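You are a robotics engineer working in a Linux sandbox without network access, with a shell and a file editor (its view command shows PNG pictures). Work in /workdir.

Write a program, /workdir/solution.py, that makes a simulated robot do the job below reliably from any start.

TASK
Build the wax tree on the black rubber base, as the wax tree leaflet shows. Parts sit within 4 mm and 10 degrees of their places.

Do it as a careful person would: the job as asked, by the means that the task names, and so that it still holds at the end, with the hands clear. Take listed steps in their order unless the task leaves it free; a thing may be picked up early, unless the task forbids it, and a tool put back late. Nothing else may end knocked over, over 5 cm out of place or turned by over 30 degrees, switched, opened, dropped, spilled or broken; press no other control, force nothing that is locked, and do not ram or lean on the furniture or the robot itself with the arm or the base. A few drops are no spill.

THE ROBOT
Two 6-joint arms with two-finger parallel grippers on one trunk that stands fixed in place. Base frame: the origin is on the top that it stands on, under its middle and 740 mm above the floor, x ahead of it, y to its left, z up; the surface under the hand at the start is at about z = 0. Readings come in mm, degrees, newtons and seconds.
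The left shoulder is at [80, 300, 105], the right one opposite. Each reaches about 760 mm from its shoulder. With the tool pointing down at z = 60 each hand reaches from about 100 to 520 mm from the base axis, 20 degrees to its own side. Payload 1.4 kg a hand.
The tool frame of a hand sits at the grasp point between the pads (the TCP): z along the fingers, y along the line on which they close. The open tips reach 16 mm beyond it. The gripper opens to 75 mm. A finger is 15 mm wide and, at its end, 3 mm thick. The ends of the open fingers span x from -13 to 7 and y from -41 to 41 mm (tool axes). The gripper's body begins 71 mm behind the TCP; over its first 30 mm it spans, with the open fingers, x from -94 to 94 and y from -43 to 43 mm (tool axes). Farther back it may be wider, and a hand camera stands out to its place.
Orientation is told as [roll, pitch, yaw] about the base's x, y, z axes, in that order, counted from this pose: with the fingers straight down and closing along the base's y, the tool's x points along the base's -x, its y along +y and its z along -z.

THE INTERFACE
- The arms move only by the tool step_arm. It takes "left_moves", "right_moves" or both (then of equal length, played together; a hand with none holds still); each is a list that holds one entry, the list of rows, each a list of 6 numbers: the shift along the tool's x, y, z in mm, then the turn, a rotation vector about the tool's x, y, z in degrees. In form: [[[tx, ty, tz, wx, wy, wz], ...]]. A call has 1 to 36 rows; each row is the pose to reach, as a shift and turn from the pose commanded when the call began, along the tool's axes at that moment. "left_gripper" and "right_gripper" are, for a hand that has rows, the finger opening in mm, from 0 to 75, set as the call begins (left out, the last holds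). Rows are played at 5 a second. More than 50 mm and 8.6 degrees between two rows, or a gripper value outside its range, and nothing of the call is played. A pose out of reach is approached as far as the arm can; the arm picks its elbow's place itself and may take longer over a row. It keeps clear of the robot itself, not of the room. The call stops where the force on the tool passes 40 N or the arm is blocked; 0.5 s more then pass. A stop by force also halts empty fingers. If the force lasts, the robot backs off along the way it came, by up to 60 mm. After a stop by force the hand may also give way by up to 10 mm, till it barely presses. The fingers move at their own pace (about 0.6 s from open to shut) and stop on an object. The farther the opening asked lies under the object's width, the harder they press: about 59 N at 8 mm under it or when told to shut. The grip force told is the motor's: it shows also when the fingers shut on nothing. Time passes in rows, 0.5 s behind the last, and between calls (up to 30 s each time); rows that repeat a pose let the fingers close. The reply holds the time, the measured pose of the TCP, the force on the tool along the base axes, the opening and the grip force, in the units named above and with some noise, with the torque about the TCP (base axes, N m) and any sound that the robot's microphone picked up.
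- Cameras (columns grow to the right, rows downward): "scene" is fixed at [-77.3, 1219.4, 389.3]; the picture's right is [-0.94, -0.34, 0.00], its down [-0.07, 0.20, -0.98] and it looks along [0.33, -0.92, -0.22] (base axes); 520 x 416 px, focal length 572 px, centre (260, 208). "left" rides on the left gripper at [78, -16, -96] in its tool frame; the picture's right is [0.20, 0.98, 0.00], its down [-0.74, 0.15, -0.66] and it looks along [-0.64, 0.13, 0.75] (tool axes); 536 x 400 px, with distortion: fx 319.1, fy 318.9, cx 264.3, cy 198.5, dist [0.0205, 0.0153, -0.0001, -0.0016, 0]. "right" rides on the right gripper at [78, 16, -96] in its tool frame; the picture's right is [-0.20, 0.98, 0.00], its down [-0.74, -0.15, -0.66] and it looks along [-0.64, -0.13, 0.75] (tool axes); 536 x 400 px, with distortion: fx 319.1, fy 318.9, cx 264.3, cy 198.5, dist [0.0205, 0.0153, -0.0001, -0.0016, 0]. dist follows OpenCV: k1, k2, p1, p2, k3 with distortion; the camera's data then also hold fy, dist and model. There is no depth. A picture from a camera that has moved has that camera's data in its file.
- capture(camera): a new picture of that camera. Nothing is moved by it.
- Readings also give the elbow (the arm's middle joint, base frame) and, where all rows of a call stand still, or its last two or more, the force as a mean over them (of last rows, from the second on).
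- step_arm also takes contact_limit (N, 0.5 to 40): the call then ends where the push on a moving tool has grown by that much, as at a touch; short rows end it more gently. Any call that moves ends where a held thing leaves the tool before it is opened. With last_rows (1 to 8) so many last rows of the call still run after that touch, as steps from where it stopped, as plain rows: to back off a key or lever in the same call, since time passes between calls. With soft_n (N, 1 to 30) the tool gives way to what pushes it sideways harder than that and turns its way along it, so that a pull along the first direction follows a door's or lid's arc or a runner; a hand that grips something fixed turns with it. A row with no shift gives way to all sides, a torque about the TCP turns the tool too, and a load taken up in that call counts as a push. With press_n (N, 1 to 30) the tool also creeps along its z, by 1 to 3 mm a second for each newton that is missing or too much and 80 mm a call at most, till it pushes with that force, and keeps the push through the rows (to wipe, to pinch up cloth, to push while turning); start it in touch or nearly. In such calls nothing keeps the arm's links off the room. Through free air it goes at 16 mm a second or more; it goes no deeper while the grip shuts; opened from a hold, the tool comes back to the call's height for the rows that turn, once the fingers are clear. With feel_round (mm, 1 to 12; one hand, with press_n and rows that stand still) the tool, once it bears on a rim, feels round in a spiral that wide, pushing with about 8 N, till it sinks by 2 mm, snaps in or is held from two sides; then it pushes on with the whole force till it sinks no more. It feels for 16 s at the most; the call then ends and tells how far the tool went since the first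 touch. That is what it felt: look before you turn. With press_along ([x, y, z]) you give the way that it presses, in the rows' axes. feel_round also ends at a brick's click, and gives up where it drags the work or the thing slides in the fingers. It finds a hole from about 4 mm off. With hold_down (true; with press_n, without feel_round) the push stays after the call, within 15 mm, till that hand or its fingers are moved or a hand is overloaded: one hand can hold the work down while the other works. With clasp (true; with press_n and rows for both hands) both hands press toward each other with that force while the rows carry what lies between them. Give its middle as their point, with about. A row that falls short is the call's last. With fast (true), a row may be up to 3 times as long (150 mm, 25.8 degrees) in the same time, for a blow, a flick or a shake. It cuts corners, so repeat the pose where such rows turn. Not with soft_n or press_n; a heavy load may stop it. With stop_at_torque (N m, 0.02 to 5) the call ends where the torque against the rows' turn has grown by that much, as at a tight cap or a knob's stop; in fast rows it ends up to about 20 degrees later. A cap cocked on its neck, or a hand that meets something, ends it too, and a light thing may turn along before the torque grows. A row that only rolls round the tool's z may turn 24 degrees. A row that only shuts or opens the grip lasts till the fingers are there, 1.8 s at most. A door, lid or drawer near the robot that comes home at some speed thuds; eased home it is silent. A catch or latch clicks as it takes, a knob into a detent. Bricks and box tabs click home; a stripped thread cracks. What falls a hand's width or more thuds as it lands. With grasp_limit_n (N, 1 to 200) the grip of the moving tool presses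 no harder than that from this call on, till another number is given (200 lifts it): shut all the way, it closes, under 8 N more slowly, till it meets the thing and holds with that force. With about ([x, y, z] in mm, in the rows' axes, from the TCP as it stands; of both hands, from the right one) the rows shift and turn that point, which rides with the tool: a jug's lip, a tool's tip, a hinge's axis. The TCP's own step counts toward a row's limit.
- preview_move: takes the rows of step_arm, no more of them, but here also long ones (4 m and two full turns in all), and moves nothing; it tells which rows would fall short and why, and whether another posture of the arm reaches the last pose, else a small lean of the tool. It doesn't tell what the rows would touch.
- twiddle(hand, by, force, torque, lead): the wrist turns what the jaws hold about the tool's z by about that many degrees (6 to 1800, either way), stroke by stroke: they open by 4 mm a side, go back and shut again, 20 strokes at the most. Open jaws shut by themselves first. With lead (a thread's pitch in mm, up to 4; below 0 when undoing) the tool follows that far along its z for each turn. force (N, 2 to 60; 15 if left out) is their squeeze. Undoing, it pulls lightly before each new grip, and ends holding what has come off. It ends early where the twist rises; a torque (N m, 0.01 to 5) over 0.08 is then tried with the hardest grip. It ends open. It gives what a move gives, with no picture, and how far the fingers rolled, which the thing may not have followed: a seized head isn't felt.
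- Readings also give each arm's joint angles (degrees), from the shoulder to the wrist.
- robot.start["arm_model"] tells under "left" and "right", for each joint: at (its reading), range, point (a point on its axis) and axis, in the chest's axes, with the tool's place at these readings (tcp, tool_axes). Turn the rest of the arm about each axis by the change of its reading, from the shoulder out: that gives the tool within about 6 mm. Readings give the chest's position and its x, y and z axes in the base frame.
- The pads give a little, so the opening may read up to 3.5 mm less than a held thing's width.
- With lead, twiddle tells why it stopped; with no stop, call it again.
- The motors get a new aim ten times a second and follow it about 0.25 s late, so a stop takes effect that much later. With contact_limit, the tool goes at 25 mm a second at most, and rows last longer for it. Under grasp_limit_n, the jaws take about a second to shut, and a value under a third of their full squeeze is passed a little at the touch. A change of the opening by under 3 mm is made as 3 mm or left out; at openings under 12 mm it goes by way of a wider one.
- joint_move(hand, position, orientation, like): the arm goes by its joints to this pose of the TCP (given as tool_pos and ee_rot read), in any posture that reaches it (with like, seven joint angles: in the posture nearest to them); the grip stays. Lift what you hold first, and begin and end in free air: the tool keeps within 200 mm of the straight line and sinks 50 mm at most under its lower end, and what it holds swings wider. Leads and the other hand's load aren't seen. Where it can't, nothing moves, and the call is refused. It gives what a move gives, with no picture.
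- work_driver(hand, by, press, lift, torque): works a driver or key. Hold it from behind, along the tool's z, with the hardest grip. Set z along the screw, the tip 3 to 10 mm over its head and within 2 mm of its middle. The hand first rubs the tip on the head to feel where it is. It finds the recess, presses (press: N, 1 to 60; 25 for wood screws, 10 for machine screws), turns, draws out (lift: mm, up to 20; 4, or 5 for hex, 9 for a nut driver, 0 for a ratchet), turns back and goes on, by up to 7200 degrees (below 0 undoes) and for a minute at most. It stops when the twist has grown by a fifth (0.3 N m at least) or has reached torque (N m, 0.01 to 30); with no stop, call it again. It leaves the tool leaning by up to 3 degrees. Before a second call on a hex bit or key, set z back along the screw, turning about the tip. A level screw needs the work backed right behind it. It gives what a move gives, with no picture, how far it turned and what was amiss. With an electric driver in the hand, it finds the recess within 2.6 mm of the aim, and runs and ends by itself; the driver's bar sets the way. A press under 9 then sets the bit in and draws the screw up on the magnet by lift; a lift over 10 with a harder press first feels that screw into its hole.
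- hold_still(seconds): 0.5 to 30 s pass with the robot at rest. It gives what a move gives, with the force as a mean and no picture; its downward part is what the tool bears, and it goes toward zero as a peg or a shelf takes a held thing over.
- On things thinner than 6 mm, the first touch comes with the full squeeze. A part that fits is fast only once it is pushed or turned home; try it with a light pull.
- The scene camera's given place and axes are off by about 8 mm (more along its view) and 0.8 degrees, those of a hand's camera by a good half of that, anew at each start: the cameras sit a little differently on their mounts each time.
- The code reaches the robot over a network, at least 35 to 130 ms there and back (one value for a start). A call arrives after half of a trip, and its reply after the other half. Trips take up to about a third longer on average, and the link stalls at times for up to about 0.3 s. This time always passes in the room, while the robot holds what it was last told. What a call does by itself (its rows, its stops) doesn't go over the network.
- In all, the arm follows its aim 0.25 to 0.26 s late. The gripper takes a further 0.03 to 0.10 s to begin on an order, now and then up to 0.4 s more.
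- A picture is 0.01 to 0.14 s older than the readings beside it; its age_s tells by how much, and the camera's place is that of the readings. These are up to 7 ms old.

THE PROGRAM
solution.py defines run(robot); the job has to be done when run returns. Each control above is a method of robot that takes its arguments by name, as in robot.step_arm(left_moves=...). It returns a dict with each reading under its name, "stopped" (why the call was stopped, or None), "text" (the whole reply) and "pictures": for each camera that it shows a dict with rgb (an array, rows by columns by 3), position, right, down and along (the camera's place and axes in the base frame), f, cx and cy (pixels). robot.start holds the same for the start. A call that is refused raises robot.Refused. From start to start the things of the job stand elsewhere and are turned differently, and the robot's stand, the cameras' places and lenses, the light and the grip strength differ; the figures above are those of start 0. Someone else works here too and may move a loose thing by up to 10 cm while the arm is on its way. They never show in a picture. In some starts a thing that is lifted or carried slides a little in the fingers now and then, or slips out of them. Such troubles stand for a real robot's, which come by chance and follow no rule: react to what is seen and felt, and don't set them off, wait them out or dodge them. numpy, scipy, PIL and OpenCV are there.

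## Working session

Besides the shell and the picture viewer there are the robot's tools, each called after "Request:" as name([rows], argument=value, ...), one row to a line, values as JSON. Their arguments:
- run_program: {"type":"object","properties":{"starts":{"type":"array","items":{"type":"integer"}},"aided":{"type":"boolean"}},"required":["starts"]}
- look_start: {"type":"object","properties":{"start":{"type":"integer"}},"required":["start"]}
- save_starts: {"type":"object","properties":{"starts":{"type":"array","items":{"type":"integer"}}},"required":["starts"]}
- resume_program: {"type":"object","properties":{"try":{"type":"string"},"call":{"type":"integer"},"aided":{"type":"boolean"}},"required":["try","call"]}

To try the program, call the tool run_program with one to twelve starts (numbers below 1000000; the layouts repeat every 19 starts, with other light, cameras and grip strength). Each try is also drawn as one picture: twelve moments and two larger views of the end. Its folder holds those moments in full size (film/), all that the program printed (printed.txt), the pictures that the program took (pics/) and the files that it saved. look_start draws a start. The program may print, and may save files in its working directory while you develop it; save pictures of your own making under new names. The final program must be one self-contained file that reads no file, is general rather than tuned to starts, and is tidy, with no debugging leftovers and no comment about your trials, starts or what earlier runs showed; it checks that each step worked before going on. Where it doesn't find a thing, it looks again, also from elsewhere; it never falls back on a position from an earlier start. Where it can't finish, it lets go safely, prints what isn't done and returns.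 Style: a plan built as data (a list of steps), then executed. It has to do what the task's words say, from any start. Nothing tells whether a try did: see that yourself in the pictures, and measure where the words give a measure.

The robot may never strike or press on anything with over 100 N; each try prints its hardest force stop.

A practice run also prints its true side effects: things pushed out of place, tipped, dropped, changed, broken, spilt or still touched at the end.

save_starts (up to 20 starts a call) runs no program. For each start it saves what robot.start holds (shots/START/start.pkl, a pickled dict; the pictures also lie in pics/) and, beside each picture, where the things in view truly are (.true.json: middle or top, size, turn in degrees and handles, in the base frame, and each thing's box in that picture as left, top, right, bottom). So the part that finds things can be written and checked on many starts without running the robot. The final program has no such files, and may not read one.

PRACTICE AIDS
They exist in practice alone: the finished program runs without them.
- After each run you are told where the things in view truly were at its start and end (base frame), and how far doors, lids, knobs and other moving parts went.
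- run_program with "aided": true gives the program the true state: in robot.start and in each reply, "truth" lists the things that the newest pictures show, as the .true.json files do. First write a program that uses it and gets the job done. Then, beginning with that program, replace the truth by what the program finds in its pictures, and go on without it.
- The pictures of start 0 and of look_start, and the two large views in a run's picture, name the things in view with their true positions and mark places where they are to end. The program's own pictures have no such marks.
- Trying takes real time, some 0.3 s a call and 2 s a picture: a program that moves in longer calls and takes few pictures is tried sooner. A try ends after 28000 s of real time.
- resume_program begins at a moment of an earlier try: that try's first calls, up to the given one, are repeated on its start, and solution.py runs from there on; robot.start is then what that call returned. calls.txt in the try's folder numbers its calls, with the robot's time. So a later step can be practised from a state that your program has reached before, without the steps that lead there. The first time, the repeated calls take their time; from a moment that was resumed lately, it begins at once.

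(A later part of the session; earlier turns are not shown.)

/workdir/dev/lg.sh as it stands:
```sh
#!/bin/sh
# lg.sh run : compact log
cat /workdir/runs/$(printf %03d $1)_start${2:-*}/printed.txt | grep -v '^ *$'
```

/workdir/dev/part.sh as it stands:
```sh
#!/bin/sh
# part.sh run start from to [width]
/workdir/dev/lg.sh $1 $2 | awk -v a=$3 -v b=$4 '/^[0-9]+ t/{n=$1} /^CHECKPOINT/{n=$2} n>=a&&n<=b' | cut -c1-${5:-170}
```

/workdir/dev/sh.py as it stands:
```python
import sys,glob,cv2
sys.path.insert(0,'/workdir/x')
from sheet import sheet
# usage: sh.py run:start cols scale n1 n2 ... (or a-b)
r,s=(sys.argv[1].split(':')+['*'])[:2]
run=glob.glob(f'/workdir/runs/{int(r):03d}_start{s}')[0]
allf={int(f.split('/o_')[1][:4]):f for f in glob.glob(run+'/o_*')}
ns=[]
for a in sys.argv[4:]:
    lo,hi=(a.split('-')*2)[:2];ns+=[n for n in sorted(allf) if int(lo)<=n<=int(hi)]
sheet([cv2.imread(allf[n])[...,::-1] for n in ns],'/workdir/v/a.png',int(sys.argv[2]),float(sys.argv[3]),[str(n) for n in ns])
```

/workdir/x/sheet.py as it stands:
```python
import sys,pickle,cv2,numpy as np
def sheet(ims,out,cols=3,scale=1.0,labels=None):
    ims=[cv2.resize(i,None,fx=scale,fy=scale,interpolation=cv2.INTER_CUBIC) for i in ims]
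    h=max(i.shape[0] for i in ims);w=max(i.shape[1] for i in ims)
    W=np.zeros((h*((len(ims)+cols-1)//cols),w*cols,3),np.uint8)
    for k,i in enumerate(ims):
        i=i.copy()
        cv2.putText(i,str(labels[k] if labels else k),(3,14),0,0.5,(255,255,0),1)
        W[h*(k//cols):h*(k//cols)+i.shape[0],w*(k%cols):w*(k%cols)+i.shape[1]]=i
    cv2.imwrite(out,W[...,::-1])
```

```bash
cd /workdir; cat src/i_*.py src/j_*.py
```

```text
# ---------------------------------------------------------------- picking and putting

Transfer = namedtuple('Transfer', 'cost arm thing grasp width seat', defaults=[None] * 5)
NO_TRANSFER = Transfer(np.inf)


def cheapest(transfers):
    return min(transfers, key=lambda transfer: transfer.cost, default=NO_TRANSFER)


class Seat(namedtuple('Seat', 'parent pose')):
    """Where a part belongs: a pose on another thing, or on the table."""

    def place(self):
        return self.parent.place() @ self.pose if self.parent else self.pose

    def turns(self, kind):
        """The seats in which a part of this kind looks as it does in this one."""
        return [Seat(self.parent, self.pose @ turn(yaw * Z)) for yaw in range(0, 360, kind.period or 20)]

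    def offset(self, thing):
        """How far a thing is beside the seat and above it, and by how much it is tilted and turned."""
        pose = inv(self.place()) @ thing.place()
        return norm(pose[:2, 3]), pose[2, 3], lean(pose), abs(wrap(heading(pose[:3, 0]), thing.kind.period or 1))


class Fitter(Pilot):
    """Takes parts and sets them into their seats."""

    ROOM_TO_PICK, ROOM_ON_TREE = 24, 12  # how much wider than a part the fingers open
    SQUEEZE = 30  # N
    HOVER = 3  # a part is lined up this far over its seat's rim
    CREEP = [0.2, 0.05, 0.2, 0.4, 1, 0.4]  # how a part may shift between the pads as it is pulled or pushed

    def hold_costs(self, arm, poses, opening, balls):
        """How awkward it is to work in each pose; infinite where it can't be done."""
        joints = arm.solve(poses)
        costs, left = np.full(poses.shape[:-2], np.inf), leeway(joints)
        can = left > 4
        if can.any():
            clear, corners = self.clearance(arm, joints[can], opening, balls, False), self.corners(arm, joints[can], opening, False)
            body, scrape = carry(poses[can], HAND.points)[..., 2].min(1), (self.ground.height(corners) - corners[..., 2]).max(1)
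            wants = np.maximum([9 - clear, 40 - body, scrape, 25 - self.room(corners)], 0)
            cost = (30 / left[can] + [1 / 3, 1 / 60, 1 / 3, 1 / 15] @ wants ** 2
                    + 3 * (norm(poses[can][:, :3, 3] - arm.stand[:3, 3], axis=1) / 400) ** 2)
            costs[can] = np.where((clear > 1) & (body > 2), cost, np.inf)
        return costs

    def gape(self, thing, width):
        return width + (self.ROOM_ON_TREE if thing.parent else self.ROOM_TO_PICK)

    @staticmethod
    def grasps(kind, grip, place):
        """The tool's poses on a part for one of its grips, with the tips off the ground, and how awkward each is."""
        choices = grid(grip.headings, range(-60, 76, 5) if lean(place) < 30 else range(-120, 121, 3))
        poses = place @ grasp_pose(grip.height, *choices.T)
        tips = carry(poses, grid((-6, 6.4), (-grip.width / 2 - 12, grip.width / 2 + 12), [14.8]))[..., 2].min(1)
        rise = np.maximum(carry(place, kind.shape.points)[:, 2].min() + 0.7 - tips, 0)
        poses[:, 2, 3] += rise
        good = np.abs(poses[:, 2, 1]) < 0.2
        return inv(place) @ poses[good], (grip.cost + rise + np.minimum(((choices[:, 1] - 22) / 14) ** 2, 25))[good]

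    def transfers(self, thing, place, seats):
        """For each seat the easiest way to get a thing into it from a place with one grasp."""
        best, balls = [NO_TRANSFER] * len(seats), self.obstacles(thing)
        for arm, grip in itertools.product(self.arms, thing.kind.grips):
            grasps, costs = self.grasps(thing.kind, grip, place)
            for tried in thing.tries:
                costs += 8 * np.exp(-((grasps - tried)[:, :3, :3] ** 2).sum((1, 2)) * 2)
            if len(grasps):
                costs += self.hold_costs(arm, place @ grasps, self.gape(thing, grip.width), balls)
            can = np.isfinite(costs)
            if can.any():
                best = [cheapest([rival, self.delivery(arm, thing, grasps[can], costs[can], grip.width, seat, balls)])
                        for rival, seat in zip(best, seats)]
        return best

    def delivery(self, arm, thing, grasps, costs, width, seat, balls):
        """The best of some grasps for working at a seat."""
        turns = seat.turns(thing.kind)
        poses = np.array([turned.place() for turned in turns])[:, None] @ grasps
        costs = costs + self.hold_costs(arm, poses, width + self.ROOM_ON_TREE, balls)
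        way, grasp = np.unravel_index(costs.argmin(), costs.shape)
        return Transfer(costs.min(), arm, thing, grasps[grasp], width, turns[way])

    def rests(self, thing, pose):
        """Seats on free spots of the table that have a thing as in a pose, but at all headings."""
        balls, shape = self.obstacles(thing), thing.kind.shape
        pose = shift(-np.r_[carry(pose, shape.middle)[:2], carry(pose, shape.points)[:, 2].min()]) @ pose
        points, seats = Ground.POINTS, []
        space = np.min([self.ground.margins, self.room(points[:, None]) - 40,
                        (cdist(points, balls[:, :3]) - balls[:, 3]).min(1)], axis=0) - shape.radius
        merits = np.minimum(space, 40) - np.abs(points[:, 0] - 320) / 8 - norm(points - thing.middle(), axis=1) / 20
        for _ in range(4):
            if space.max() > 8:
                spot = points[space > 8][merits[space > 8].argmax()]
                seats += [Seat(None, shift(spot) @ turn(yaw * Z) @ pose) for yaw in range(0, 360, 30)]
                space[norm(points - spot, axis=1) < 100] = 0
        return seats

    def relay(self, thing, seats):
        """The transfer to the place on the table from which a thing is best brought to one of its seats."""
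        firsts = self.transfers(thing, thing.place(), self.rests(thing, thing.place()))
        return cheapest(first._replace(cost=first.cost + cheapest(self.transfers(thing, first.seat.pose, seats)).cost)
                        for first in firsts if first.cost < np.inf)

    def servo(self, arm, look, goal, point, tolerance, patience=30):
        """Nudges an arm till `look()` shows it in the posture `goal()`. The tolerance widens as the tries go by."""
        for tries in range(patience):
            look()
            rates = arm.strictness(point, tolerance)
            error = norm(rates @ (goal() - arm.joints))
            if error > 12 and tries > 3:
                break
            if error < 1.3 + 1.5 * tries / patience or not arm.mend(goal(), rates):
                return
        raise Trouble(f'the {arm.side} hand does not come to rest at its goal')

    def confirm(self, arms, *things):
        """Looks with some arms, makes sure that their pictures do not speak against some things, and gives all that they show."""
        verdicts = [self.look(arm) for arm in arms]
        for thing in things:
            if thing not in self.things or {verdict[thing] for verdict in verdicts if thing in verdict} == {False}:
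                raise Trouble(f'the {thing.name} is not where it should be')
        return [thing for verdict in verdicts for thing in verdict if verdict[thing]]

    def eye(self, arms, target, *things):
        """Like `confirm`, but the target, or some of the stack that it belongs to, has to be seen."""
        if not any(seen.stack()[-1] is target.stack()[-1] for seen in self.confirm(arms, target, *things)):
            self.judge(target.stack()[-1], False, arms[0].camera.place()[:3, 3])
            raise Trouble(f'the {target.name} is not in sight')

    def shake(self, thing):
        """Allows for what a touch may have done to a thing and to all below it."""
        for each in thing.stack():
            each.loosen(self.jolt(each) * (0.05 if each.parent else 0.005))

    def pick(self, arm, thing, grasp, width):
        def goal():
            return arm.solve(thing.place() @ grasp)

        thing.tries.append(grasp)
        self.travel(arm, raised(goal(), 65), self.gape(thing, width))
        for look, height in (self.confirm, 32), (self.eye, 3):
            look([arm], thing)
            arm.glide(raised(goal(), height), pace=0.6)
        self.servo(arm, lambda: self.eye([arm], thing), goal, PINCH, [0.9, 0.9, 1.5, 2, 2, 3])
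        arm.grip(0, grasp_limit_n=self.SQUEEZE)
        self.shake(thing)
        if not width - 4 < arm.opening < width + 4:
            arm.grip(self.gape(thing, width))
            raise Trouble(f'the fingers did not close on the {thing.name}')
        thing.attach(arm.tool)
        arm.held, arm.deliveries = thing, 0
        thing.loosen(self.slide(thing, [0.4, 1.2, 0.4, 2, 1.5, 3]))
        self.confirm([arm], thing)
        arm.lift(55)
        thing.loosen(self.slide(thing, self.CREEP))
        self.confirm([arm], thing)

    def deliver(self, arm, seats):
        """Brings the held thing to the easiest of some seats. If this grasp is no good for that, it goes on the table."""
        thing = arm.held

        def best(choices):
            return cheapest(self.delivery(arm, thing, inv(thing.pose)[None], 0, arm.opening, seat, self.obstacles(thing))
                            for seat in choices)

        arm.deliveries += 1
        transfer = best(seats if arm.deliveries < 4 else [])
        if transfer.cost == np.inf and arm.deliveries > 1:
            transfer = best(self.rests(thing, np.eye(4)))
        if transfer.cost == np.inf and arm.deliveries > 1:
            transfer = best(self.rests(thing, thing.place()))
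        if transfer.cost == np.inf:
            raise Trouble(f'the {thing.name} sits badly in the hand')
        if transfer.seat.parent:
            self.put(arm, transfer.seat)
        else:
            self.lay(arm, transfer.seat.pose)

    def release(self, arm, parent):
        """Lets go in two stages, so that the part sinks into place between the pads."""
        thing = arm.held
        for opening in arm.opening + np.array([3.3, self.ROOM_ON_TREE]):
            arm.grip(opening)
        thing.attach(parent)
        arm.held = None

    def lose(self, arm, seats):
        """Gives up the thing that has left a hand. If it was over a seat, it is looked for there first."""
        thing, arm.held = arm.held, None
        for seat in sorted(seats, key=lambda seat: sum(seat.offset(thing)))[:1]:
            if seat.offset(thing)[0] < 5:
                thing.attach(seat.parent)
                thing.pose, thing.misses = seat.pose, [Z]
                return
        self.forget(thing)

    def lay(self, arm, pose):
        """Lays the held thing down on the table."""
        thing = arm.held
        self.travel(arm, raised(arm.solve(pose @ inv(thing.pose)), 45))
        self.look(arm)
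        arm.glide(raised(arm.solve(pose @ inv(thing.pose)), 2), pace=0.4, straight=True)
        self.release(arm, None)
        thing.pose = shift((pose[2, 3] - thing.pose[2, 3]) * Z) @ thing.pose
        thing.loosen(variance([1.5, 1.5, 1.5, 3, 3, 3]))
        arm.lift(55)
        self.look(arm)

    def put(self, arm, seat):
        """Lines the held part up over its seat, lowers it well into it, and lets go. The tree is loose and bears no push."""
        thing, depth = arm.held, arm.held.kind.depth

        def tip():
            return thing.pose[:3, 3]

        def entry():
            return arm.solve(seat.place() @ shift((depth - 1) * Z) @ inv(thing.pose))

        def hover():
            return entry() + SHOULDER * (self.HOVER + 1) / arm.rates(tip())[2, 1]

        def height():
            return seat.offset(thing)[1]

        def look():
            self.eye(eyes, seat.parent, thing)

        def feel():
            thing.loosen(self.slide(thing, self.CREEP))
            self.shake(seat.parent)
            look()

        def enter():
            self.servo(arm, look, hover, tip(), [0.25, 0.25, 1.6, 1.3, 1.3, 1.7 if thing.kind.period else 15])
            above = arm.joints
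            for _ in range(3):
                arm.sink(tip(), height() - depth + 4.2)
                feel()
                beside = seat.offset(thing)[0]
                if height() < depth - 2.5 and beside < 2.5:
                    return True
                if beside > (0.9 if height() > depth - 1.2 else 2.5):
                    break
            arm.nudge((above - arm.joints) * SHOULDER)
            feel()
            return False

        self.travel(arm, raised(entry(), 45))
        self.confirm([arm], thing, seat.parent)
        eyes = [arm] + self.watch(arm, carry(seat.place(), (depth + 5) * Z), entry())
        look()
        arm.glide(raised(entry(), 7), pace=0.6, straight=True)
        if not any(enter() for _ in range(4)):
            raise Trouble(f'the {thing.name} does not find its seat')
        for force in [] if thing.kind.foot else [0, 2, 6]:
            if height() < 3.5:
                break
            way = arm.rates(tip())[:3, 1]
            if not force and (height() - 2) * norm(way[:2]) < -way[2]:
                arm.sink(tip(), height() - 2)
            else:
                arm.press(raised(arm.joints, 1 - height()), tip(), force)
            feel()
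        self.release(arm, seat.parent)
        thing.pose = shift(-height() * Z) @ thing.pose
        thing.loosen(variance([0.3, 0.3, 2, 3, 3, 3]))
        self.shake(seat.parent)
        self.confirm(eyes)
        arm.lift(50)
        self.shake(thing)
        look()
# ---------------------------------------------------------------- the job

Step = namedtuple('Step', 'title part count level seats')
Step.__doc__ = """Sets some parts of one kind. The seats are poses on the part of the trunk at that level; the base is at 0."""

CUPS = [spoke @ shift([0, CUP_CIRCLE, 3.4]) for spoke in SPOKES]
PLAN = [
    Step('set the sprue button into the base', 'button', 1, 0, [shift(8.1 * Z)]),
    Step('set the first wheel on the button', 'wheel', 1, 1, [shift(30 * Z) @ turn(yaw * Z) for yaw in range(0, 72, 6)]),
    Step('set the rings into the first wheel', 'ring', 5, 2, CUPS),
    Step('set the second wheel on the first', 'wheel', 1, 2, [shift(46 * Z)]),
    Step('set the crescents into the second wheel', 'crescent', 5, 3, CUPS),
    Step('set the third wheel on the second', 'wheel', 1, 3, [shift(46 * Z)]),
    Step('set the drops into the third wheel', 'drop', 5, 4, CUPS),
    Step('set the star on top', 'star', 1, 4, [shift(46 * Z) @ spoke for spoke in SPOKES]),
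]


class Builder(Fitter):
    """Works through a plan, and sets right what goes wrong on the way."""

    WELL_SEATED, SEATED = (2.5, 2.5, 10, 5), (4, 4, 10, 10)  # bounds for `Seat.offset`
    AWKWARD = 90  # a transfer that costs more may be better made by way of the table
    SPARE_TRIES = 16

    def __init__(self, robot, plan):
        super().__init__(robot)
        self.plan = plan

    def trunk(self):
        """The base and the parts that are stacked on its axis, from below."""
        bases = sorted(self.loose('base'), key=lambda base: (len(self.borne(base)), len(base.sights)))[-1:]
        parts = [thing for base in bases for thing in self.borne(base) if not thing.kind.foot]
        return bases + sorted(parts, key=lambda thing: len(thing.stack()))

    def seats(self, step):
        return [Seat(parent, pose) for parent in self.trunk()[step.level:][:1] for pose in step.seats]

    def sitting(self, step):
        """The parts that a step has set so far, with their seats."""
        seats = self.seats(step)
        return {thing: min(seats, key=lambda seat: sum(seat.offset(thing)))
                for thing in self.things if seats and thing.parent is seats[0].parent and thing.name == step.part}

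    def holds(self, step):
        return sum(np.less(seat.offset(thing), self.SEATED).all() for thing, seat in self.sitting(step).items()) == step.count

    def missing(self, step):
        """What has yet to be found before a step; before the first one that is the whole kit."""
        steps, used = [step] if step.level else self.plan, self.trunk()[1:step.level + 1]
        wanted = Counter(['base'] + ['leaflet'] * (not step.level) + [each.part for each in steps for _ in range(each.count)])
        return wanted - Counter(thing.name for thing in self.things
                                if thing.proven and thing not in used and (thing.parent or not thing.misses))

    def outlook(self, step, seat):
        """How awkward the patterns of the later steps will be if this step's part goes into a seat."""
        cost = 0
        for later in self.plan:
            if later.count > 1 and self.loose(later.part):
                parts = sorted(self.loose(later.part), key=lambda thing: thing.pose[0, 3])
                thing, tier = parts[len(parts) // 2], seat.pose @ shift(46 * (later.level - step.level - 1) * Z)
                transfers = self.transfers(thing, thing.pose, [Seat(seat.parent, tier @ pose) for pose in later.seats])
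                cost += sum(min(transfer.cost, 60) ** 2 / 30 for transfer in transfers)
        return cost

    def choose(self, step, things, seats):
        """The next transfer: the easiest where there is a choice, and the hardest first where all have to be made."""
        table = [self.transfers(thing, thing.place(), seats) for thing in things]
        by_seat, by_thing = ([best for best in map(cheapest, rows) if best.cost < self.AWKWARD] for rows in (zip(*table), table))
        if not by_seat:
            return cheapest(sum(table, []) + [self.relay(thing, seats) for thing in things])
        if step.count > 1:
            return max(by_seat + by_thing, key=lambda transfer: transfer.cost)
        return min(by_seat, key=lambda transfer: transfer.cost + (len(by_seat) > 1 and self.outlook(step, transfer.seat)))

    def fetch(self, step, things, seats):
        if not things or not seats:
            raise Trouble(f'no {step.part} or no seat for it is to be seen')
        transfer = self.choose(step, things, seats)
        if transfer.cost == np.inf:
            raise Trouble(f'no hand can bring a {step.part} to its seat')
        self.pick(transfer.arm, transfer.thing, transfer.grasp, transfer.width)
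        self.deliver(transfer.arm, [transfer.seat])

    def advance(self, step):
        """Sets one more part of a step, or sets one again that is askew. Tells whether all sit well."""
        sitting = self.sitting(step)
        askew = [thing for thing, seat in sitting.items()
                 if np.greater(seat.offset(thing), self.WELL_SEATED if len(thing.tries) < 3 else self.SEATED).any()]
        free = [seat for seat in self.seats(step) if not any(seat.pose is taken.pose for taken in sitting.values())]
        holders = [arm for arm in self.arms if arm.held]
        if holders:
            self.deliver(holders[0], free)
        elif len(sitting) < step.count:
            self.fetch(step, self.loose(step.part), free)
        elif askew:
            self.fetch(step, askew[:1], [sitting[askew[0]]])
        else:
            return True
        return False

    def recover(self, step):
        """Gets the hands clear after a mishap, and feels whether they still hold anything."""
        for arm in self.arms:
            if arm.held:
                arm.grip(0)
                arm.held.loosen(self.jolt(arm.held))
                if arm.opening < 2:
                    self.lose(arm, self.seats(step))
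            if self.clearance(arm, arm.joints[None], arm.opening, self.obstacles(arm.held))[0] < 15 or arm.tool.place()[2, 3] < 70:
                arm.lift(45)
            self.look(arm, explore=True)

    def persist(self, step, action, tries):
        """Repeats an action till it succeeds, and recovers from its troubles. Tells whether it did."""
        troubled = False
        for _ in range(tries):
            try:
                if troubled:
                    troubled = False
                    self.recover(step)
                if action():
                    return True
            except (Trouble, self.robot.Refused) as trouble:
                print(f'Trying again: {trouble}.')
                troubled = True
        return False

    def do(self, step):
        def attempt():
            self.survey(lambda: not self.missing(step))
            return self.advance(step)

        return self.persist(step, attempt, step.count + self.SPARE_TRIES)

    def withdraw(self):
        """Puts down what a hand still holds, and folds the arms."""
        for arm in self.arms:
            if arm.held:
                self.deliver(arm, [])
            self.travel(arm, TUCKED)
        return True

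    def build(self):
        """Gives the steps that are not done."""
        for arm in self.arms:
            arm.settle()
            self.look(arm, explore=True)
        if all(self.do(step) for step in self.plan):
            for step in self.plan:
                if step.level == self.plan[-1].level and not self.holds(step):
                    self.do(step)
        self.persist(self.plan[-1], self.withdraw, 4)
        return [step for step in self.plan if not self.holds(step)]


def run(robot):
    undone = Builder(robot, PLAN).build()
    for step in undone:
        print(f'Not done: {step.title}.')
    if not undone:
        print('The wax tree stands as the leaflet shows it.')
```

```bash
cd /workdir/dev; cat util.py; cat build.sh; cat ../solution.py; cat judge.py; cat sum.sh; cat data.py; cat ed.py
```

```text
import sys,pickle,time,re
sys.path.insert(0,'/workdir/x');sys.path.insert(0,'/workdir/dev')
import wax
from wax import *
from sheet import sheet
np.set_printoptions(precision=2,suppress=True,linewidth=200)
def overlay(W,arm,pic,sc=2,gamma=.8):
    im=cv2.resize((255*(pic.rgb.clip(0,255)/255)**gamma).astype(np.uint8),None,fx=sc,fy=sc,interpolation=cv2.INTER_CUBIC)
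    hands,things=W.solids(arm)
    for t,s in list(things.items())+[(None,h) for h in hands]:
        P,N=pic.contour(s,W.hiding(arm,t) if t else [])
        c=(255,128,0) if t is None else (255,0,255) if t.misses else (0,255,255) if t.proven else (255,255,255)
        for u in((pic.pixels(carry(s.pose,P))+.5)*sc).astype(int): im[u[1],u[0]]=c;im[u[1],u[0]-1]=c
    return im[::-1,::-1].copy()
def desc(t):
    T=t.place();return f"{t.name}({T[0,3]:.1f},{T[1,3]:.1f},{T[2,3]:.1f} y{heading(T[:3,0]):.0f} l{lean(T):.1f} e{len(t.sights)} m{len(t.misses)})"
class Rec:
    """robot proxy that counts calls and logs replies"""
    def __init__(s,robot):
        s._r=robot;s.start=robot.start;s.Refused=robot.Refused;s.n=0;s.last=robot.start;s.log=[];s.t0=time.time();s.truth=None;s.where={}
    def __getattr__(s,name):
        if name.startswith('_'): raise AttributeError(name)
        def f(**k):
            s.n+=1;r=getattr(s._r,name)(**k)
            if name!='capture': s.last=r
            else: s.truth=r.get('truth')
            ex={a:b for a,b in r.items() if not a.startswith(('left','right','chest','truth','pictures','text','time_s')) and b}
            if ex: print('   !!',s.n,name,ex)
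            tx=[l for l in r['text'].splitlines() if not l.startswith(('left_','right_','chest','time_s','truth'))]
            key=re.sub(r'[-0-9.]','',str(tx)[:150])
            if tx and name=='step_arm' and (key not in s.where or 'short' in key): print('   !!',s.n,str(tx)[:400]);s.where[key]=1
            for t in r.get('truth') or []:
                if 'base' in t['name'] or 'board' in t['name']:
                    p=np.array(t['centre']);q=s.where.get(t['name'],p)
                    if norm(p-q)>1.9: print('   !! moved',s.n,t['name'],q,p)
                    s.where[t['name']]=p
            return r
        return f
    def __getstate__(s): return {'n':s.n}
def snap(W,arm,tag):
    cv2.imwrite(f'o_{W.robot.n:04d}_{arm.side[0]}_{tag}.jpg',overlay(W,arm,W.lastpic)[...,::-1],[1,92])
_cap=World.capture
def cap(s,arm):
    World.lastpic=_cap(s,arm);return World.lastpic
World.capture=cap
def save(W,extra=None):
    pickle.dump((W,extra),open(f'ck_{W.robot.n}.pkl','wb'));print('CHECKPOINT',W.robot.n)
def load(path,R):
    W,extra=pickle.load(open(path,'rb'));R.n=W.robot.n;W.robot=R
    for a in W.arms: a.robot=R
    return W,extra
def instrument(R,every=True):
    ol=World.look;oln=World.learn;ot=World.track;notes=[]
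    def learn(s,rates,fit,floor):
        o=oln(s,rates,fit,floor);notes.append(f'{fit.share:.2f}/{fit.count}/{o[1]:.0f}');return o
    def track(s,p,arm,t,*a):
        M,H=t.seen_from(arm.camera);sg=np.sqrt(np.linalg.eigvalsh((H@s.belief.spread@H.T)[:2,:2])[-1])
        n=len(notes);r=ot(s,p,arm,t,*a)
        if len(notes)>n and t.kind.foot and sg>5: notes[-1]+=f'~{sg:.0f}'
        if len(notes)>n: notes[-1]=t.name[:2]+('*' if t.parent and not isinstance(t.parent,Thing) else '')+notes[-1]
        elif r is False: notes.append(t.name[:2]+'MISS')
        return r
    def look(s,arm,explore=False):
        notes.clear();before=list(s.things);seen=ol(s,arm,explore)
        o=f"{R.n} t{R.last['time_s']} look {arm.side[0]} "+' '.join(notes)
        new=[desc(t) for t in s.things if t not in before];lost=[desc(t) for t in before if t not in s.things]
        if new:o+=f' NEW {new}'
        if lost:o+=f' LOST {lost}'
        print(o)
        f=getattr(World,'focus',None)
        if f and f[0] in s.things:
            t,seat=f;M,H=t.seen_from(seat.parent);print('      in seat',six_of(inv(seat.pose)@M),'sd',np.sqrt(np.diag(H@s.belief.spread@H.T))[:3],'on',six_of(seat.parent.place()) if seat.parent else '')
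        if every: snap(s,arm,'')
        back=inv(arm.camera.place())
        pickle.dump(dict(n=R.n,truth=R.truth,side=arm.side,cam=arm.camera.place(),tools=[(back@a.tool.place(),a.opening) for a in s.arms],things=[(t.name,back@t.place(),seen.get(t),len(t.misses)) for t in s.things]),open('looks.pkl','ab'))
        return seen
    World.look=look;World.learn=learn;World.track=track
    on=Arm.nudge;og=Arm.glide;ogr=Arm.grip;op=Arm.play;om=Arm.mend;osk=Arm.sink;opr=Arm.press;oput=Fitter.put
    def nudge(a,c):
        q=a.joints;tag[0]='nudge';on(a,c);print('      nudge',c,'got',a.joints-q)
    def glide(a,g,*b,**k):
        tag[0]='glide'
        try: og(a,g,*b,**k)
        finally: print('      glide',a.side,g.round(),'err',a.joints-g,a.tool.place()[:3,3].round(),'F',a.force)
    def mend(a,g,r):
        print('      error',r@(g-a.joints));return om(a,g,r)
    def grip(a,*b,**k):
        tag[0]='grip';ogr(a,*b,**k);print('      grip',b,a.opening,R.last[a.side+'_gripper_force'])
    def sink(a,p,d):
        q=a.joints;tag[0]='sink';osk(a,p,d);print(f'      SINK {d:.1f}',a.joints-q,'F',a.force)
    def press(a,g,p,f):
        q=a.joints;tag[0]='press';opr(a,g,p,f);print('      PRESS',f,g-q,'got',a.joints-q,'F',R.log[-2]['F'])
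    def play(a,rows,*b,**k):
        e=dict(n=R.n,side=a.side,tag=tag[0],q0=a.joints,aim0=a.aim,rows=np.vstack(rows),held=a.held and a.held.name)
        op(a,rows,*b,**k);e.update(q1=a.joints,F=a.force);R.log.append(e);pickle.dump(e,open('moves.pkl','ab'))
    def put(s,arm,seat,*b):
        World.focus=(arm.held,seat)
        try: return oput(s,arm,seat,*b)
        finally: World.focus=None
    opick=Fitter.pick;oadv=Builder.advance
    def pick(s,arm,t,g,w):
        print('PICK',R.n,arm.side,desc(t),'width',w,'tilt %.0f'%((180-lean(g))*-np.sign(g[2,0])));opick(s,arm,t,g,w);print('in hand',six_of(t.pose@g))
    def advance(s,step):
        save(s);print('TREE',' '.join(f'{t.name[:2]}({t.pose[2,3]:.1f} l{lean(t.pose):.0f} y{wrap(heading(t.pose[:3,0]),36):.0f})' for t in s.things if isinstance(t.parent,Thing)))
        return oadv(s,step)
    och=Builder.choose
    def choose(s,*a):
        t=time.time();r=och(s,*a);print('choose cost %.0f'%r.cost,'relay' if r.seat and not r.seat.parent else '','%.1f s'%(time.time()-t));return r
    Builder.choose=choose
    Fitter.pick=pick;Builder.advance=advance
    tag=[''];Arm.nudge=nudge;Arm.glide=glide;Arm.grip=grip;Arm.play=play;Arm.mend=mend;Arm.sink=sink;Arm.press=press;Fitter.put=put
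def records(path):
    f=open(path,'rb')
    while True:
        try: yield pickle.load(f)
        except EOFError: return

#!/bin/sh
cd /workdir; python3 - <<'P'
import glob
open('dev/wax.py','w').write('\n\n\n'.join(open(f).read().strip('\n') for f in sorted(glob.glob('src/*.py')))+'\n')
P
import sys; sys.path.insert(0,'/workdir/dev')
from util import *
import traceback
def run(robot):
    R=Rec(robot);instrument(R)
    try: wax.run(R)
    except Exception: traceback.print_exc(file=sys.stdout)
    print('\n'*60+' '*3000)
# judge.py run [starts]: the true tree at the last sight of each part
from util import *
import glob
def judge(d,verbose=True):
    st={};b=None;pats=[]
    for l in records(d+'/looks.pkl'):
        T=l['truth'] or []
        for t in T:
            if 'rubber' in t['name']: b=np.array(t['centre'][:2])
        if b is None: continue
        for t in T:
            c=np.array(t['centre'])
            if not t['name'].startswith('wax') or norm(c[:2]-b)>40: continue
            nm=t['name'].split()[1][:2].replace('ru','wh').replace('sp','bu');z=c[2]
            zs={'bu':[28],'wh':[66,112,158],'ri':[60],'cr':[102],'dr':[151],'st':[199]}[nm]
            if min(abs(z-np.array(zs)))>3: continue
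            t=dict(t,n=l['n'],h=heading(c[:2]-b),nm=nm)
            if nm in('ri','cr','dr'):
                pats=[p for p in pats if p['nm']!=nm or abs(wrap(p['h']-t['h']))>30]+[t]
            else: st[nm+(str(int(round((z-20)/46))) if nm=='wh' else '')]=t
    if 'wh1' not in st: print(d,'no tree');return
    ref=st['wh1']['yaw'];o=[]
    for k in 'wh2','wh3','st':
        if k in st: o.append(f"{k} {wrap(st[k]['yaw']-ref,36):+.0f}/{st[k]['tilt']}")
    for nm,w in ('ri','wh1'),('cr','wh2'),('dr','wh3'):
        if w not in st: continue
        o.append(nm+' '+' '.join(f"{wrap(p['yaw']-st[w]['yaw'],36):+.0f}/{p['tilt']}" for p in sorted(pats,key=lambda p:p['h']) if p['nm']==nm))
    print(d.split('/')[-1],' | '.join(o))
if __name__=='__main__':
    for d in sorted(sum([glob.glob(f'/workdir/runs/{int(sys.argv[1]):03d}_start{s}') for s in sys.argv[2:] or ['*']],[])): judge(d)
#!/bin/sh
# sum.sh run [starts]: troubles only
r=$1; shift
for d in ${@:-$(ls -d /workdir/runs/$(printf %03d $r)_* | sed 's/.*start//' | sort -n)}; do echo "== $d  picks $(/workdir/dev/lg.sh $r $d | grep -c ^PICK)"
/workdir/dev/lg.sh $r $d | awk '/^[0-9]+ t/{n=$1} /^PICK/{p=$2" "$3" "substr($4,1,18)} /^Trying|^Traceback|Error|^wax.Trouble|!!|^Not done|^The /{print n" ["p"] "$0}' | cut -c1-170 | awk '{k=$0; sub(/^[^\]]*\]/,"",k); if(k==last){c++}else{if(c)print "   x"c+1; c=0; print}; last=k} END{if(c)print "   x"c+1}'; /workdir/dev/lg.sh $r $d | grep ^TREE | tail -1 | cut -c1-400; done
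from util import *
import json,glob
from PIL import Image
def looks(run,start='*'):
    d=glob.glob(f'/workdir/runs/{run:03d}_start{start}')[0]
    fs=sorted((f for f in glob.glob(d+'/pics/*.json') if not f.split('/')[-1].startswith('000')),key=lambda f:int(f.split('/')[-1].split('_')[0]))
    L=list(records(d+'/looks.pkl'))
    assert abs(len(L)-len(fs))<2,(len(L),len(fs))
    for l,f in zip(L,fs): l['file']=f;assert l['side'] in f
    return {l['n']:l for l in L}
def picture(l):
    d=json.load(open(l['file']));d['rgb']=np.array(Image.open(l['file'][:-4]+'png').convert('RGB'));return Picture(d)
def scene(l):
    """(name,solid,others,seen,misses)"""
    hands=[Solid('black',sh,T@shift(s*o/2*Y)) for T,o in l['tools'] for s,sh in FINGERS.items()]+[Solid('black',PALM,T) for T,o in l['tools']]
    def inview(s):
        m=carry(s.pose,s.shape.middle);return (np.abs(m[:2])<m[2]*np.array([.83,.62])+1.3*s.shape.radius).all()
    S=[(n,Solid(KINDS[n].colour,KINDS[n].shape,T),a,b) for n,T,a,b in l['things']];S=[s for s in S if inview(s[1])];hands=list(filter(inview,hands))
    for n,s,a,b in S:
        o=hands+[x[1] for x in S if x[1] is not s];P=l['cam']@s.pose
        if KINDS[n].foot and P[2,3]<14 and lean(P)<30: o.append(Solid('wood',BOARD,inv(l['cam'])@shift(P[:3,3]*[1,1,0])))
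        yield n,s,o,a,b
def crop(p,s,o,size=480,mask=True):
    P,N=p.contour(s,o);px,n,_=p.project(s.pose,P,N);off,f=p.edges(s.colour,px,n,2)
    u=p.pixels(carry(s.pose,s.shape.points));w=int((u.max(0)-u.min(0)).max())+14;c=((u.max(0)+u.min(0)-w)/2).astype(int);K=size/w
    im=cv2.resize(cv2.warpAffine(255*(p.rgb/255).clip(0,1)**.8,np.c_[np.eye(2),-c],(w,w)).astype(np.uint8),(size,size),interpolation=cv2.INTER_LINEAR)
    m=cv2.resize(cv2.warpAffine(p.masks[s.colour],np.c_[np.eye(2),-c],(w,w)),(size,size))>.5
    if mask: im[cv2.morphologyEx(m.astype(np.uint8),cv2.MORPH_GRADIENT,np.ones((2,2)))>0]=255
    for u,d,e,ok in zip(px,n,off,f):
        a=((u-c+.5)*K).astype(int);b=((u+d*e-c+.5)*K).astype(int)
        cv2.line(im,a,b,(255,255,0));cv2.circle(im,b,2,((0,255,255) if abs(e)<1 else (255,255,0)) if ok else (255,0,255),-1)
    return im
if __name__=='__main__':
    r=sys.argv[1].split(':');L=looks(int(r[0]),*r[1:]);ims=[];lab=[]
    for a in sys.argv[2:]:
        n,name,*m=a.split(':');l=L[int(n)];p=picture(l)
        for nm,s,o,seen,mis in sorted(scene(l),key=lambda x:norm(x[1].pose[:3,3])):
            if nm.startswith(name) and (not m or mis) and len(p.contour(s,o)[0]): ims.append(crop(p,s,o));lab.append(a);break
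    sheet(ims,'../v/a.png',4,1,lab)
def ed(f,*pairs):
    f='/workdir/src/'+[x for x in __import__('os').listdir('/workdir/src') if x.startswith(f)][0]
    s=open(f).read()
    for a,b in zip(pairs[::2],pairs[1::2]):
        assert s.count(a)==1,(f,s.count(a),a)
        s=s.replace(a,b)
    open(f,'w').write(s)
```

```bash
cd /workdir/dev; export OMP_NUM_THREADS=1; python3 data.py 21:16 832:drop 841:drop 685:crescent; cp v/a.png v/b.png; python3 data.py 21:17 785:drop 790:drop 795:drop; ls v | head -30
```

```text
cp: cannot stat 'v/a.png': No such file or directory
Traceback (most recent call last):
  File "/workdir/dev/data.py", line 36, in <module>
    n,name,*m=a.split(':');l=L[int(n)];p=picture(l)
                             ~^^^^^^^^
KeyError: 790
ls: cannot access 'v': No such file or directory
```

```bash
cd /workdir/dev; export OMP_NUM_THREADS=1; sh part.sh 21 17 778 800 220; sh part.sh 21 16 826 845 220; python3 data.py 21:16 832:drop 841:drop 685:crescent
```

```text
781 t1001.3 look r dr1.00/37/8 dr1.00/38/4 0.98/66/43 st0.98/66/1
      glide right [ 63.  17.  99.  41.  21. -37.] err [-0.11 -0.   -0.61  0.53  0.06  0.11] [212.  78.  72.] F [ 0.3 -0.9  0. ]
783 t1003.3 look r dr0.98/46/2 dr1.00/47/3 st0.99/74/1
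      glide right [ 63.  18. 104.  34.  21. -37.] err [ 0.11  0.08 -0.34  0.21 -0.08  0.22] [209.  78.  41.] F [ 0.  -1.7  0.9]
785 t1005.3 look r dr0.75/56/7 dr0.73/55/3 st0.91/67/1
      error [ 0.97 -0.49 -2.56  0.26 -0.13  0.  ]
      nudge [ 0.    0.54  0.    0.   -0.31  0.  ] got [ 0.    0.48  0.01  0.01 -0.4  -0.03]
787 t1006.6 look r 0.84/57/186 dr0.84/57/11 dr0.77/56/3 st0.91/68/2
      error [ 0.75 -0.85 -0.78  0.25 -1.31 -3.07]
      nudge [ 0.   -0.   -0.   -0.36 -1.    4.  ] got [-0.12  0.01 -0.02 -0.11 -1.42  4.14]
789 t1008.5 look r dr0.75/55/4 dr0.82/55/3 st0.96/72/3
      error [-0.58  1.96 -0.23  1.13 -1.62 -1.55]
      nudge [ 0.    0.   -0.   -0.55  0.    1.72] got [-0.   -0.01  0.02 -0.27  0.    1.68]
791 t1010.3 look r dr0.75/56/4 dr0.62/56/4 st0.92/66/2
      error [ 0.21  1.13 -0.4   0.95 -1.96 -1.1 ]
      nudge [ 0.    0.    0.   -0.26  0.    0.  ] got [-0.04 -0.   -0.01 -0.11  0.01 -0.03]
793 t1011.5 look r dr0.70/56/5 dr0.69/55/7 st0.91/67/2
      error [-0.01  1.32 -0.56  1.36 -1.92 -1.08]
      nudge [ 0.   -1.79  3.25 -4.    0.    0.54] got [-0.03 -1.72  2.99 -3.91 -0.01  0.43]
795 t1013.4 look r dr0.75/57/5 st0.87/67/5
Trying again: the drop is not in sight.
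796 t1013.4 look l 
      glide right [ 63.  15.  99.  40.  19. -30.] err [-0.07  0.22 -0.1   0.07  0.11 -0.2 ] [211.  78.  82.] F [ 0.3 -0.2 -0.5]
798 t1016.1 look r dr1.00/46/2 st0.99/70/2 0.93/45/141 dr0.93/45/9
CHECKPOINT 798
TREE wh(46.0 l0 y-2) wh(29.4 l1 y5) dr(3.0 l1 y2) wh(46.0 l0 y2) bu(8.5 l1 y-5) cr(3.3 l7 y0) cr(3.1 l7 y1) ri(3.2 l8 y-4) cr(3.2 l0 y1) ri(3.0 l0 y1) cr(3.2 l7 y2) cr(3.2 l1 y-0) ri(3.3 l0 y3) ri(3.1 l1 y-1) ri(3.1 l0 y
choose cost 13  0.1 s
PICK 798 left drop(207.7,82.2,4.9 y105 l0.0 e13 m0) width 6 tilt 35
      glide right [ 63.  -3.  91.  51.  10. -15.] err [-0.41  0.08 -0.16  0.04  0.14 -0.19] [212.  43. 224.] F [ 0.6 -0.8  0.3]
      glide right [  0. -28. 110.  84.   0.   0.] err [ 0.3   0.14 -0.29  0.21 -0.01  0.39] [ 204. -299.  190.] F [ 0.1 -0.4 -0.4]
      glide left [-49. -24. 132.  39. -16.  22.] err [ 0.04  0.37 -0.27 -0.2  -0.12 -0.13] [207.  87. 101.] F [-0.1 -1.2 -0.3]
828 t1118.9 look l wh0.92/39/2 ri1.00/58/1 dr0.98/44/2 dr0.97/35/1 dr0.97/36/1
      glide left [ -1.  -7. 125.  38.   2.   0.] err [-0.25 -0.1   0.18  0.    0.07 -0.28] [349. 296.  68.] F [-0.6  0.4  0. ]
830 t1120.9 look l dr0.96/54/3 ri1.00/29/1 dr0.92/49/0 dr0.95/40/2 dr0.97/33/0
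      glide left [ -1.  -5. 130.  31.   2.   0.] err [-0.24  0.06  0.06  0.06  0.05  0.18] [349. 297.  39.] F [-0.2 -0.5  0.9]
832 t1122.7 look l dr0.98/81/2 ba1.00/56/1 dr0.71/28/4 dr1.00/29/1
Trying again: the drop is not in sight.
      glide left [ -1.  -8. 122.  42.   2.   0.] err [-0.11  0.14  0.02 -0.01 -0.   -0.  ] [349. 296.  83.] F [-0.4  0.4 -0.1]
834 t1125.2 look l dr1.00/23/0 ri1.00/44/1 dr0.88/40/2 dr0.94/36/1 dr0.96/46/1
835 t1125.2 look r wh0.94/113/1 cr1.00/16/0 cr0.87/15/4
CHECKPOINT 835
TREE wh(45.9 l1 y-3) bu(9.3 l1 y-0) cr(3.3 l8 y-5) cr(2.8 l3 y-2) cr(3.4 l3 y-1) cr(3.3 l6 y0) ri(3.1 l8 y5) ri(3.1 l0 y0) ri(2.9 l0 y3) ri(3.3 l8 y-4) ri(3.0 l1 y3) cr(2.8 l4 y4) wh(28.3 l1 y-14) wh(45.8 l1 y-1)
choose cost 15  0.5 s
PICK 835 left drop(400.3,297.8,5.0 y91 l0.3 e12 m0) width 17 tilt 25
      glide left [ -1.   2. 109.  46.   3.   0.] err [ 0.03 -0.24  0.18 -0.22  0.1  -0.08] [396. 298. 102.] F [-0.5  0.2  0.2]
837 t1127.4 look l dr0.98/44/1 dr0.97/39/1
      glide left [ -1.   3. 116.  38.   3.   0.] err [-0.14  0.07 -0.01  0.    0.13 -0.09] [395. 297.  69.] F [-0.1 -0.1 -0.2]
839 t1129.3 look l dr1.00/51/3 dr0.96/51/0 dr0.96/46/1
      glide left [ -1.   5. 120.  31.   3.   0.] err [-0.14 -0.18  0.36 -0.18  0.17 -0.06] [394. 297.  39.] F [-0.3  1.1  0.6]
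841 t1131.0 look l dr0.96/81/2 dr0.97/40/2
Trying again: the drop is not in sight.
      glide left [ -1.   2. 113.  42.   3.  -0.] err [-0.05  0.19 -0.12  0.18  0.02 -0.01] [394. 297.  84.] F [ 1.  -0.3  1.6]
843 t1133.4 look l dr1.00/25/1 dr0.98/44/1 dr0.98/48/0
844 t1133.4 look r wh0.93/113/3 cr0.93/15/2 cr0.88/16/2
CHECKPOINT 844
TREE wh(46.0 l1 y-3) bu(9.3 l1 y-0) cr(3.2 l8 y-5) cr(2.8 l3 y-2) cr(3.4 l3 y-1) cr(3.3 l6 y0) ri(3.1 l8 y5) ri(3.1 l0 y0) ri(2.9 l0 y3) ri(3.3 l8 y-4) ri(3.0 l1 y3) cr(2.8 l4 y4) wh(28.3 l1 y-14) wh(45.8 l1 y-1)
choose cost 15  1.2 s
PICK 844 left drop(446.1,298.4,5.2 y92 l0.3 e10 m0) width 17 tilt 25
      glide left [-1. 12. 98. 47.  3. -1.] err [ 0.06 -0.1   0.2  -0.29 -0.13  0.03] [442. 298. 102.] F [ 0.2 -1.   0.2]
```

View /workdir/v/a.png

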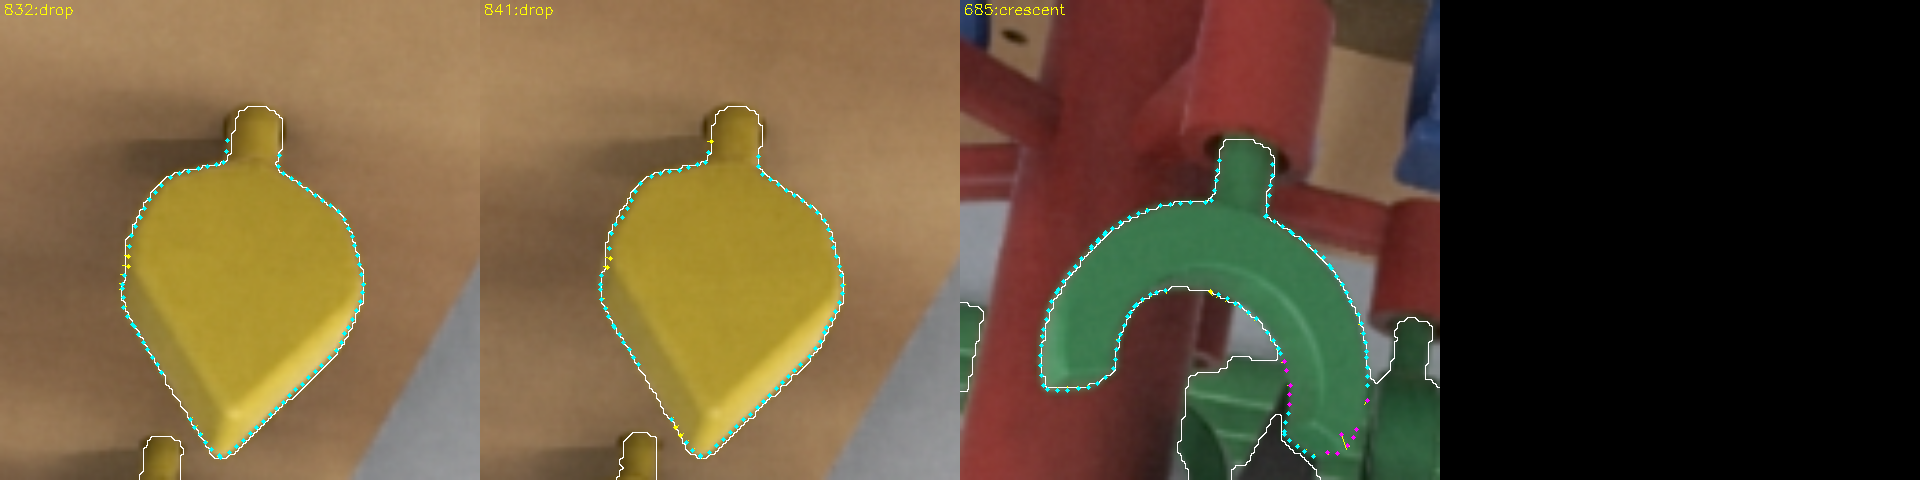

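```bash
cd /workdir/dev; export OMP_NUM_THREADS=1; python3 data.py 21:17 783:drop 785:drop 787:drop 793:drop; cp ../v/a.png ../v/b.png; python3 sh.py 21:17 2 0.9 785 793
```

```text
(no output)
```

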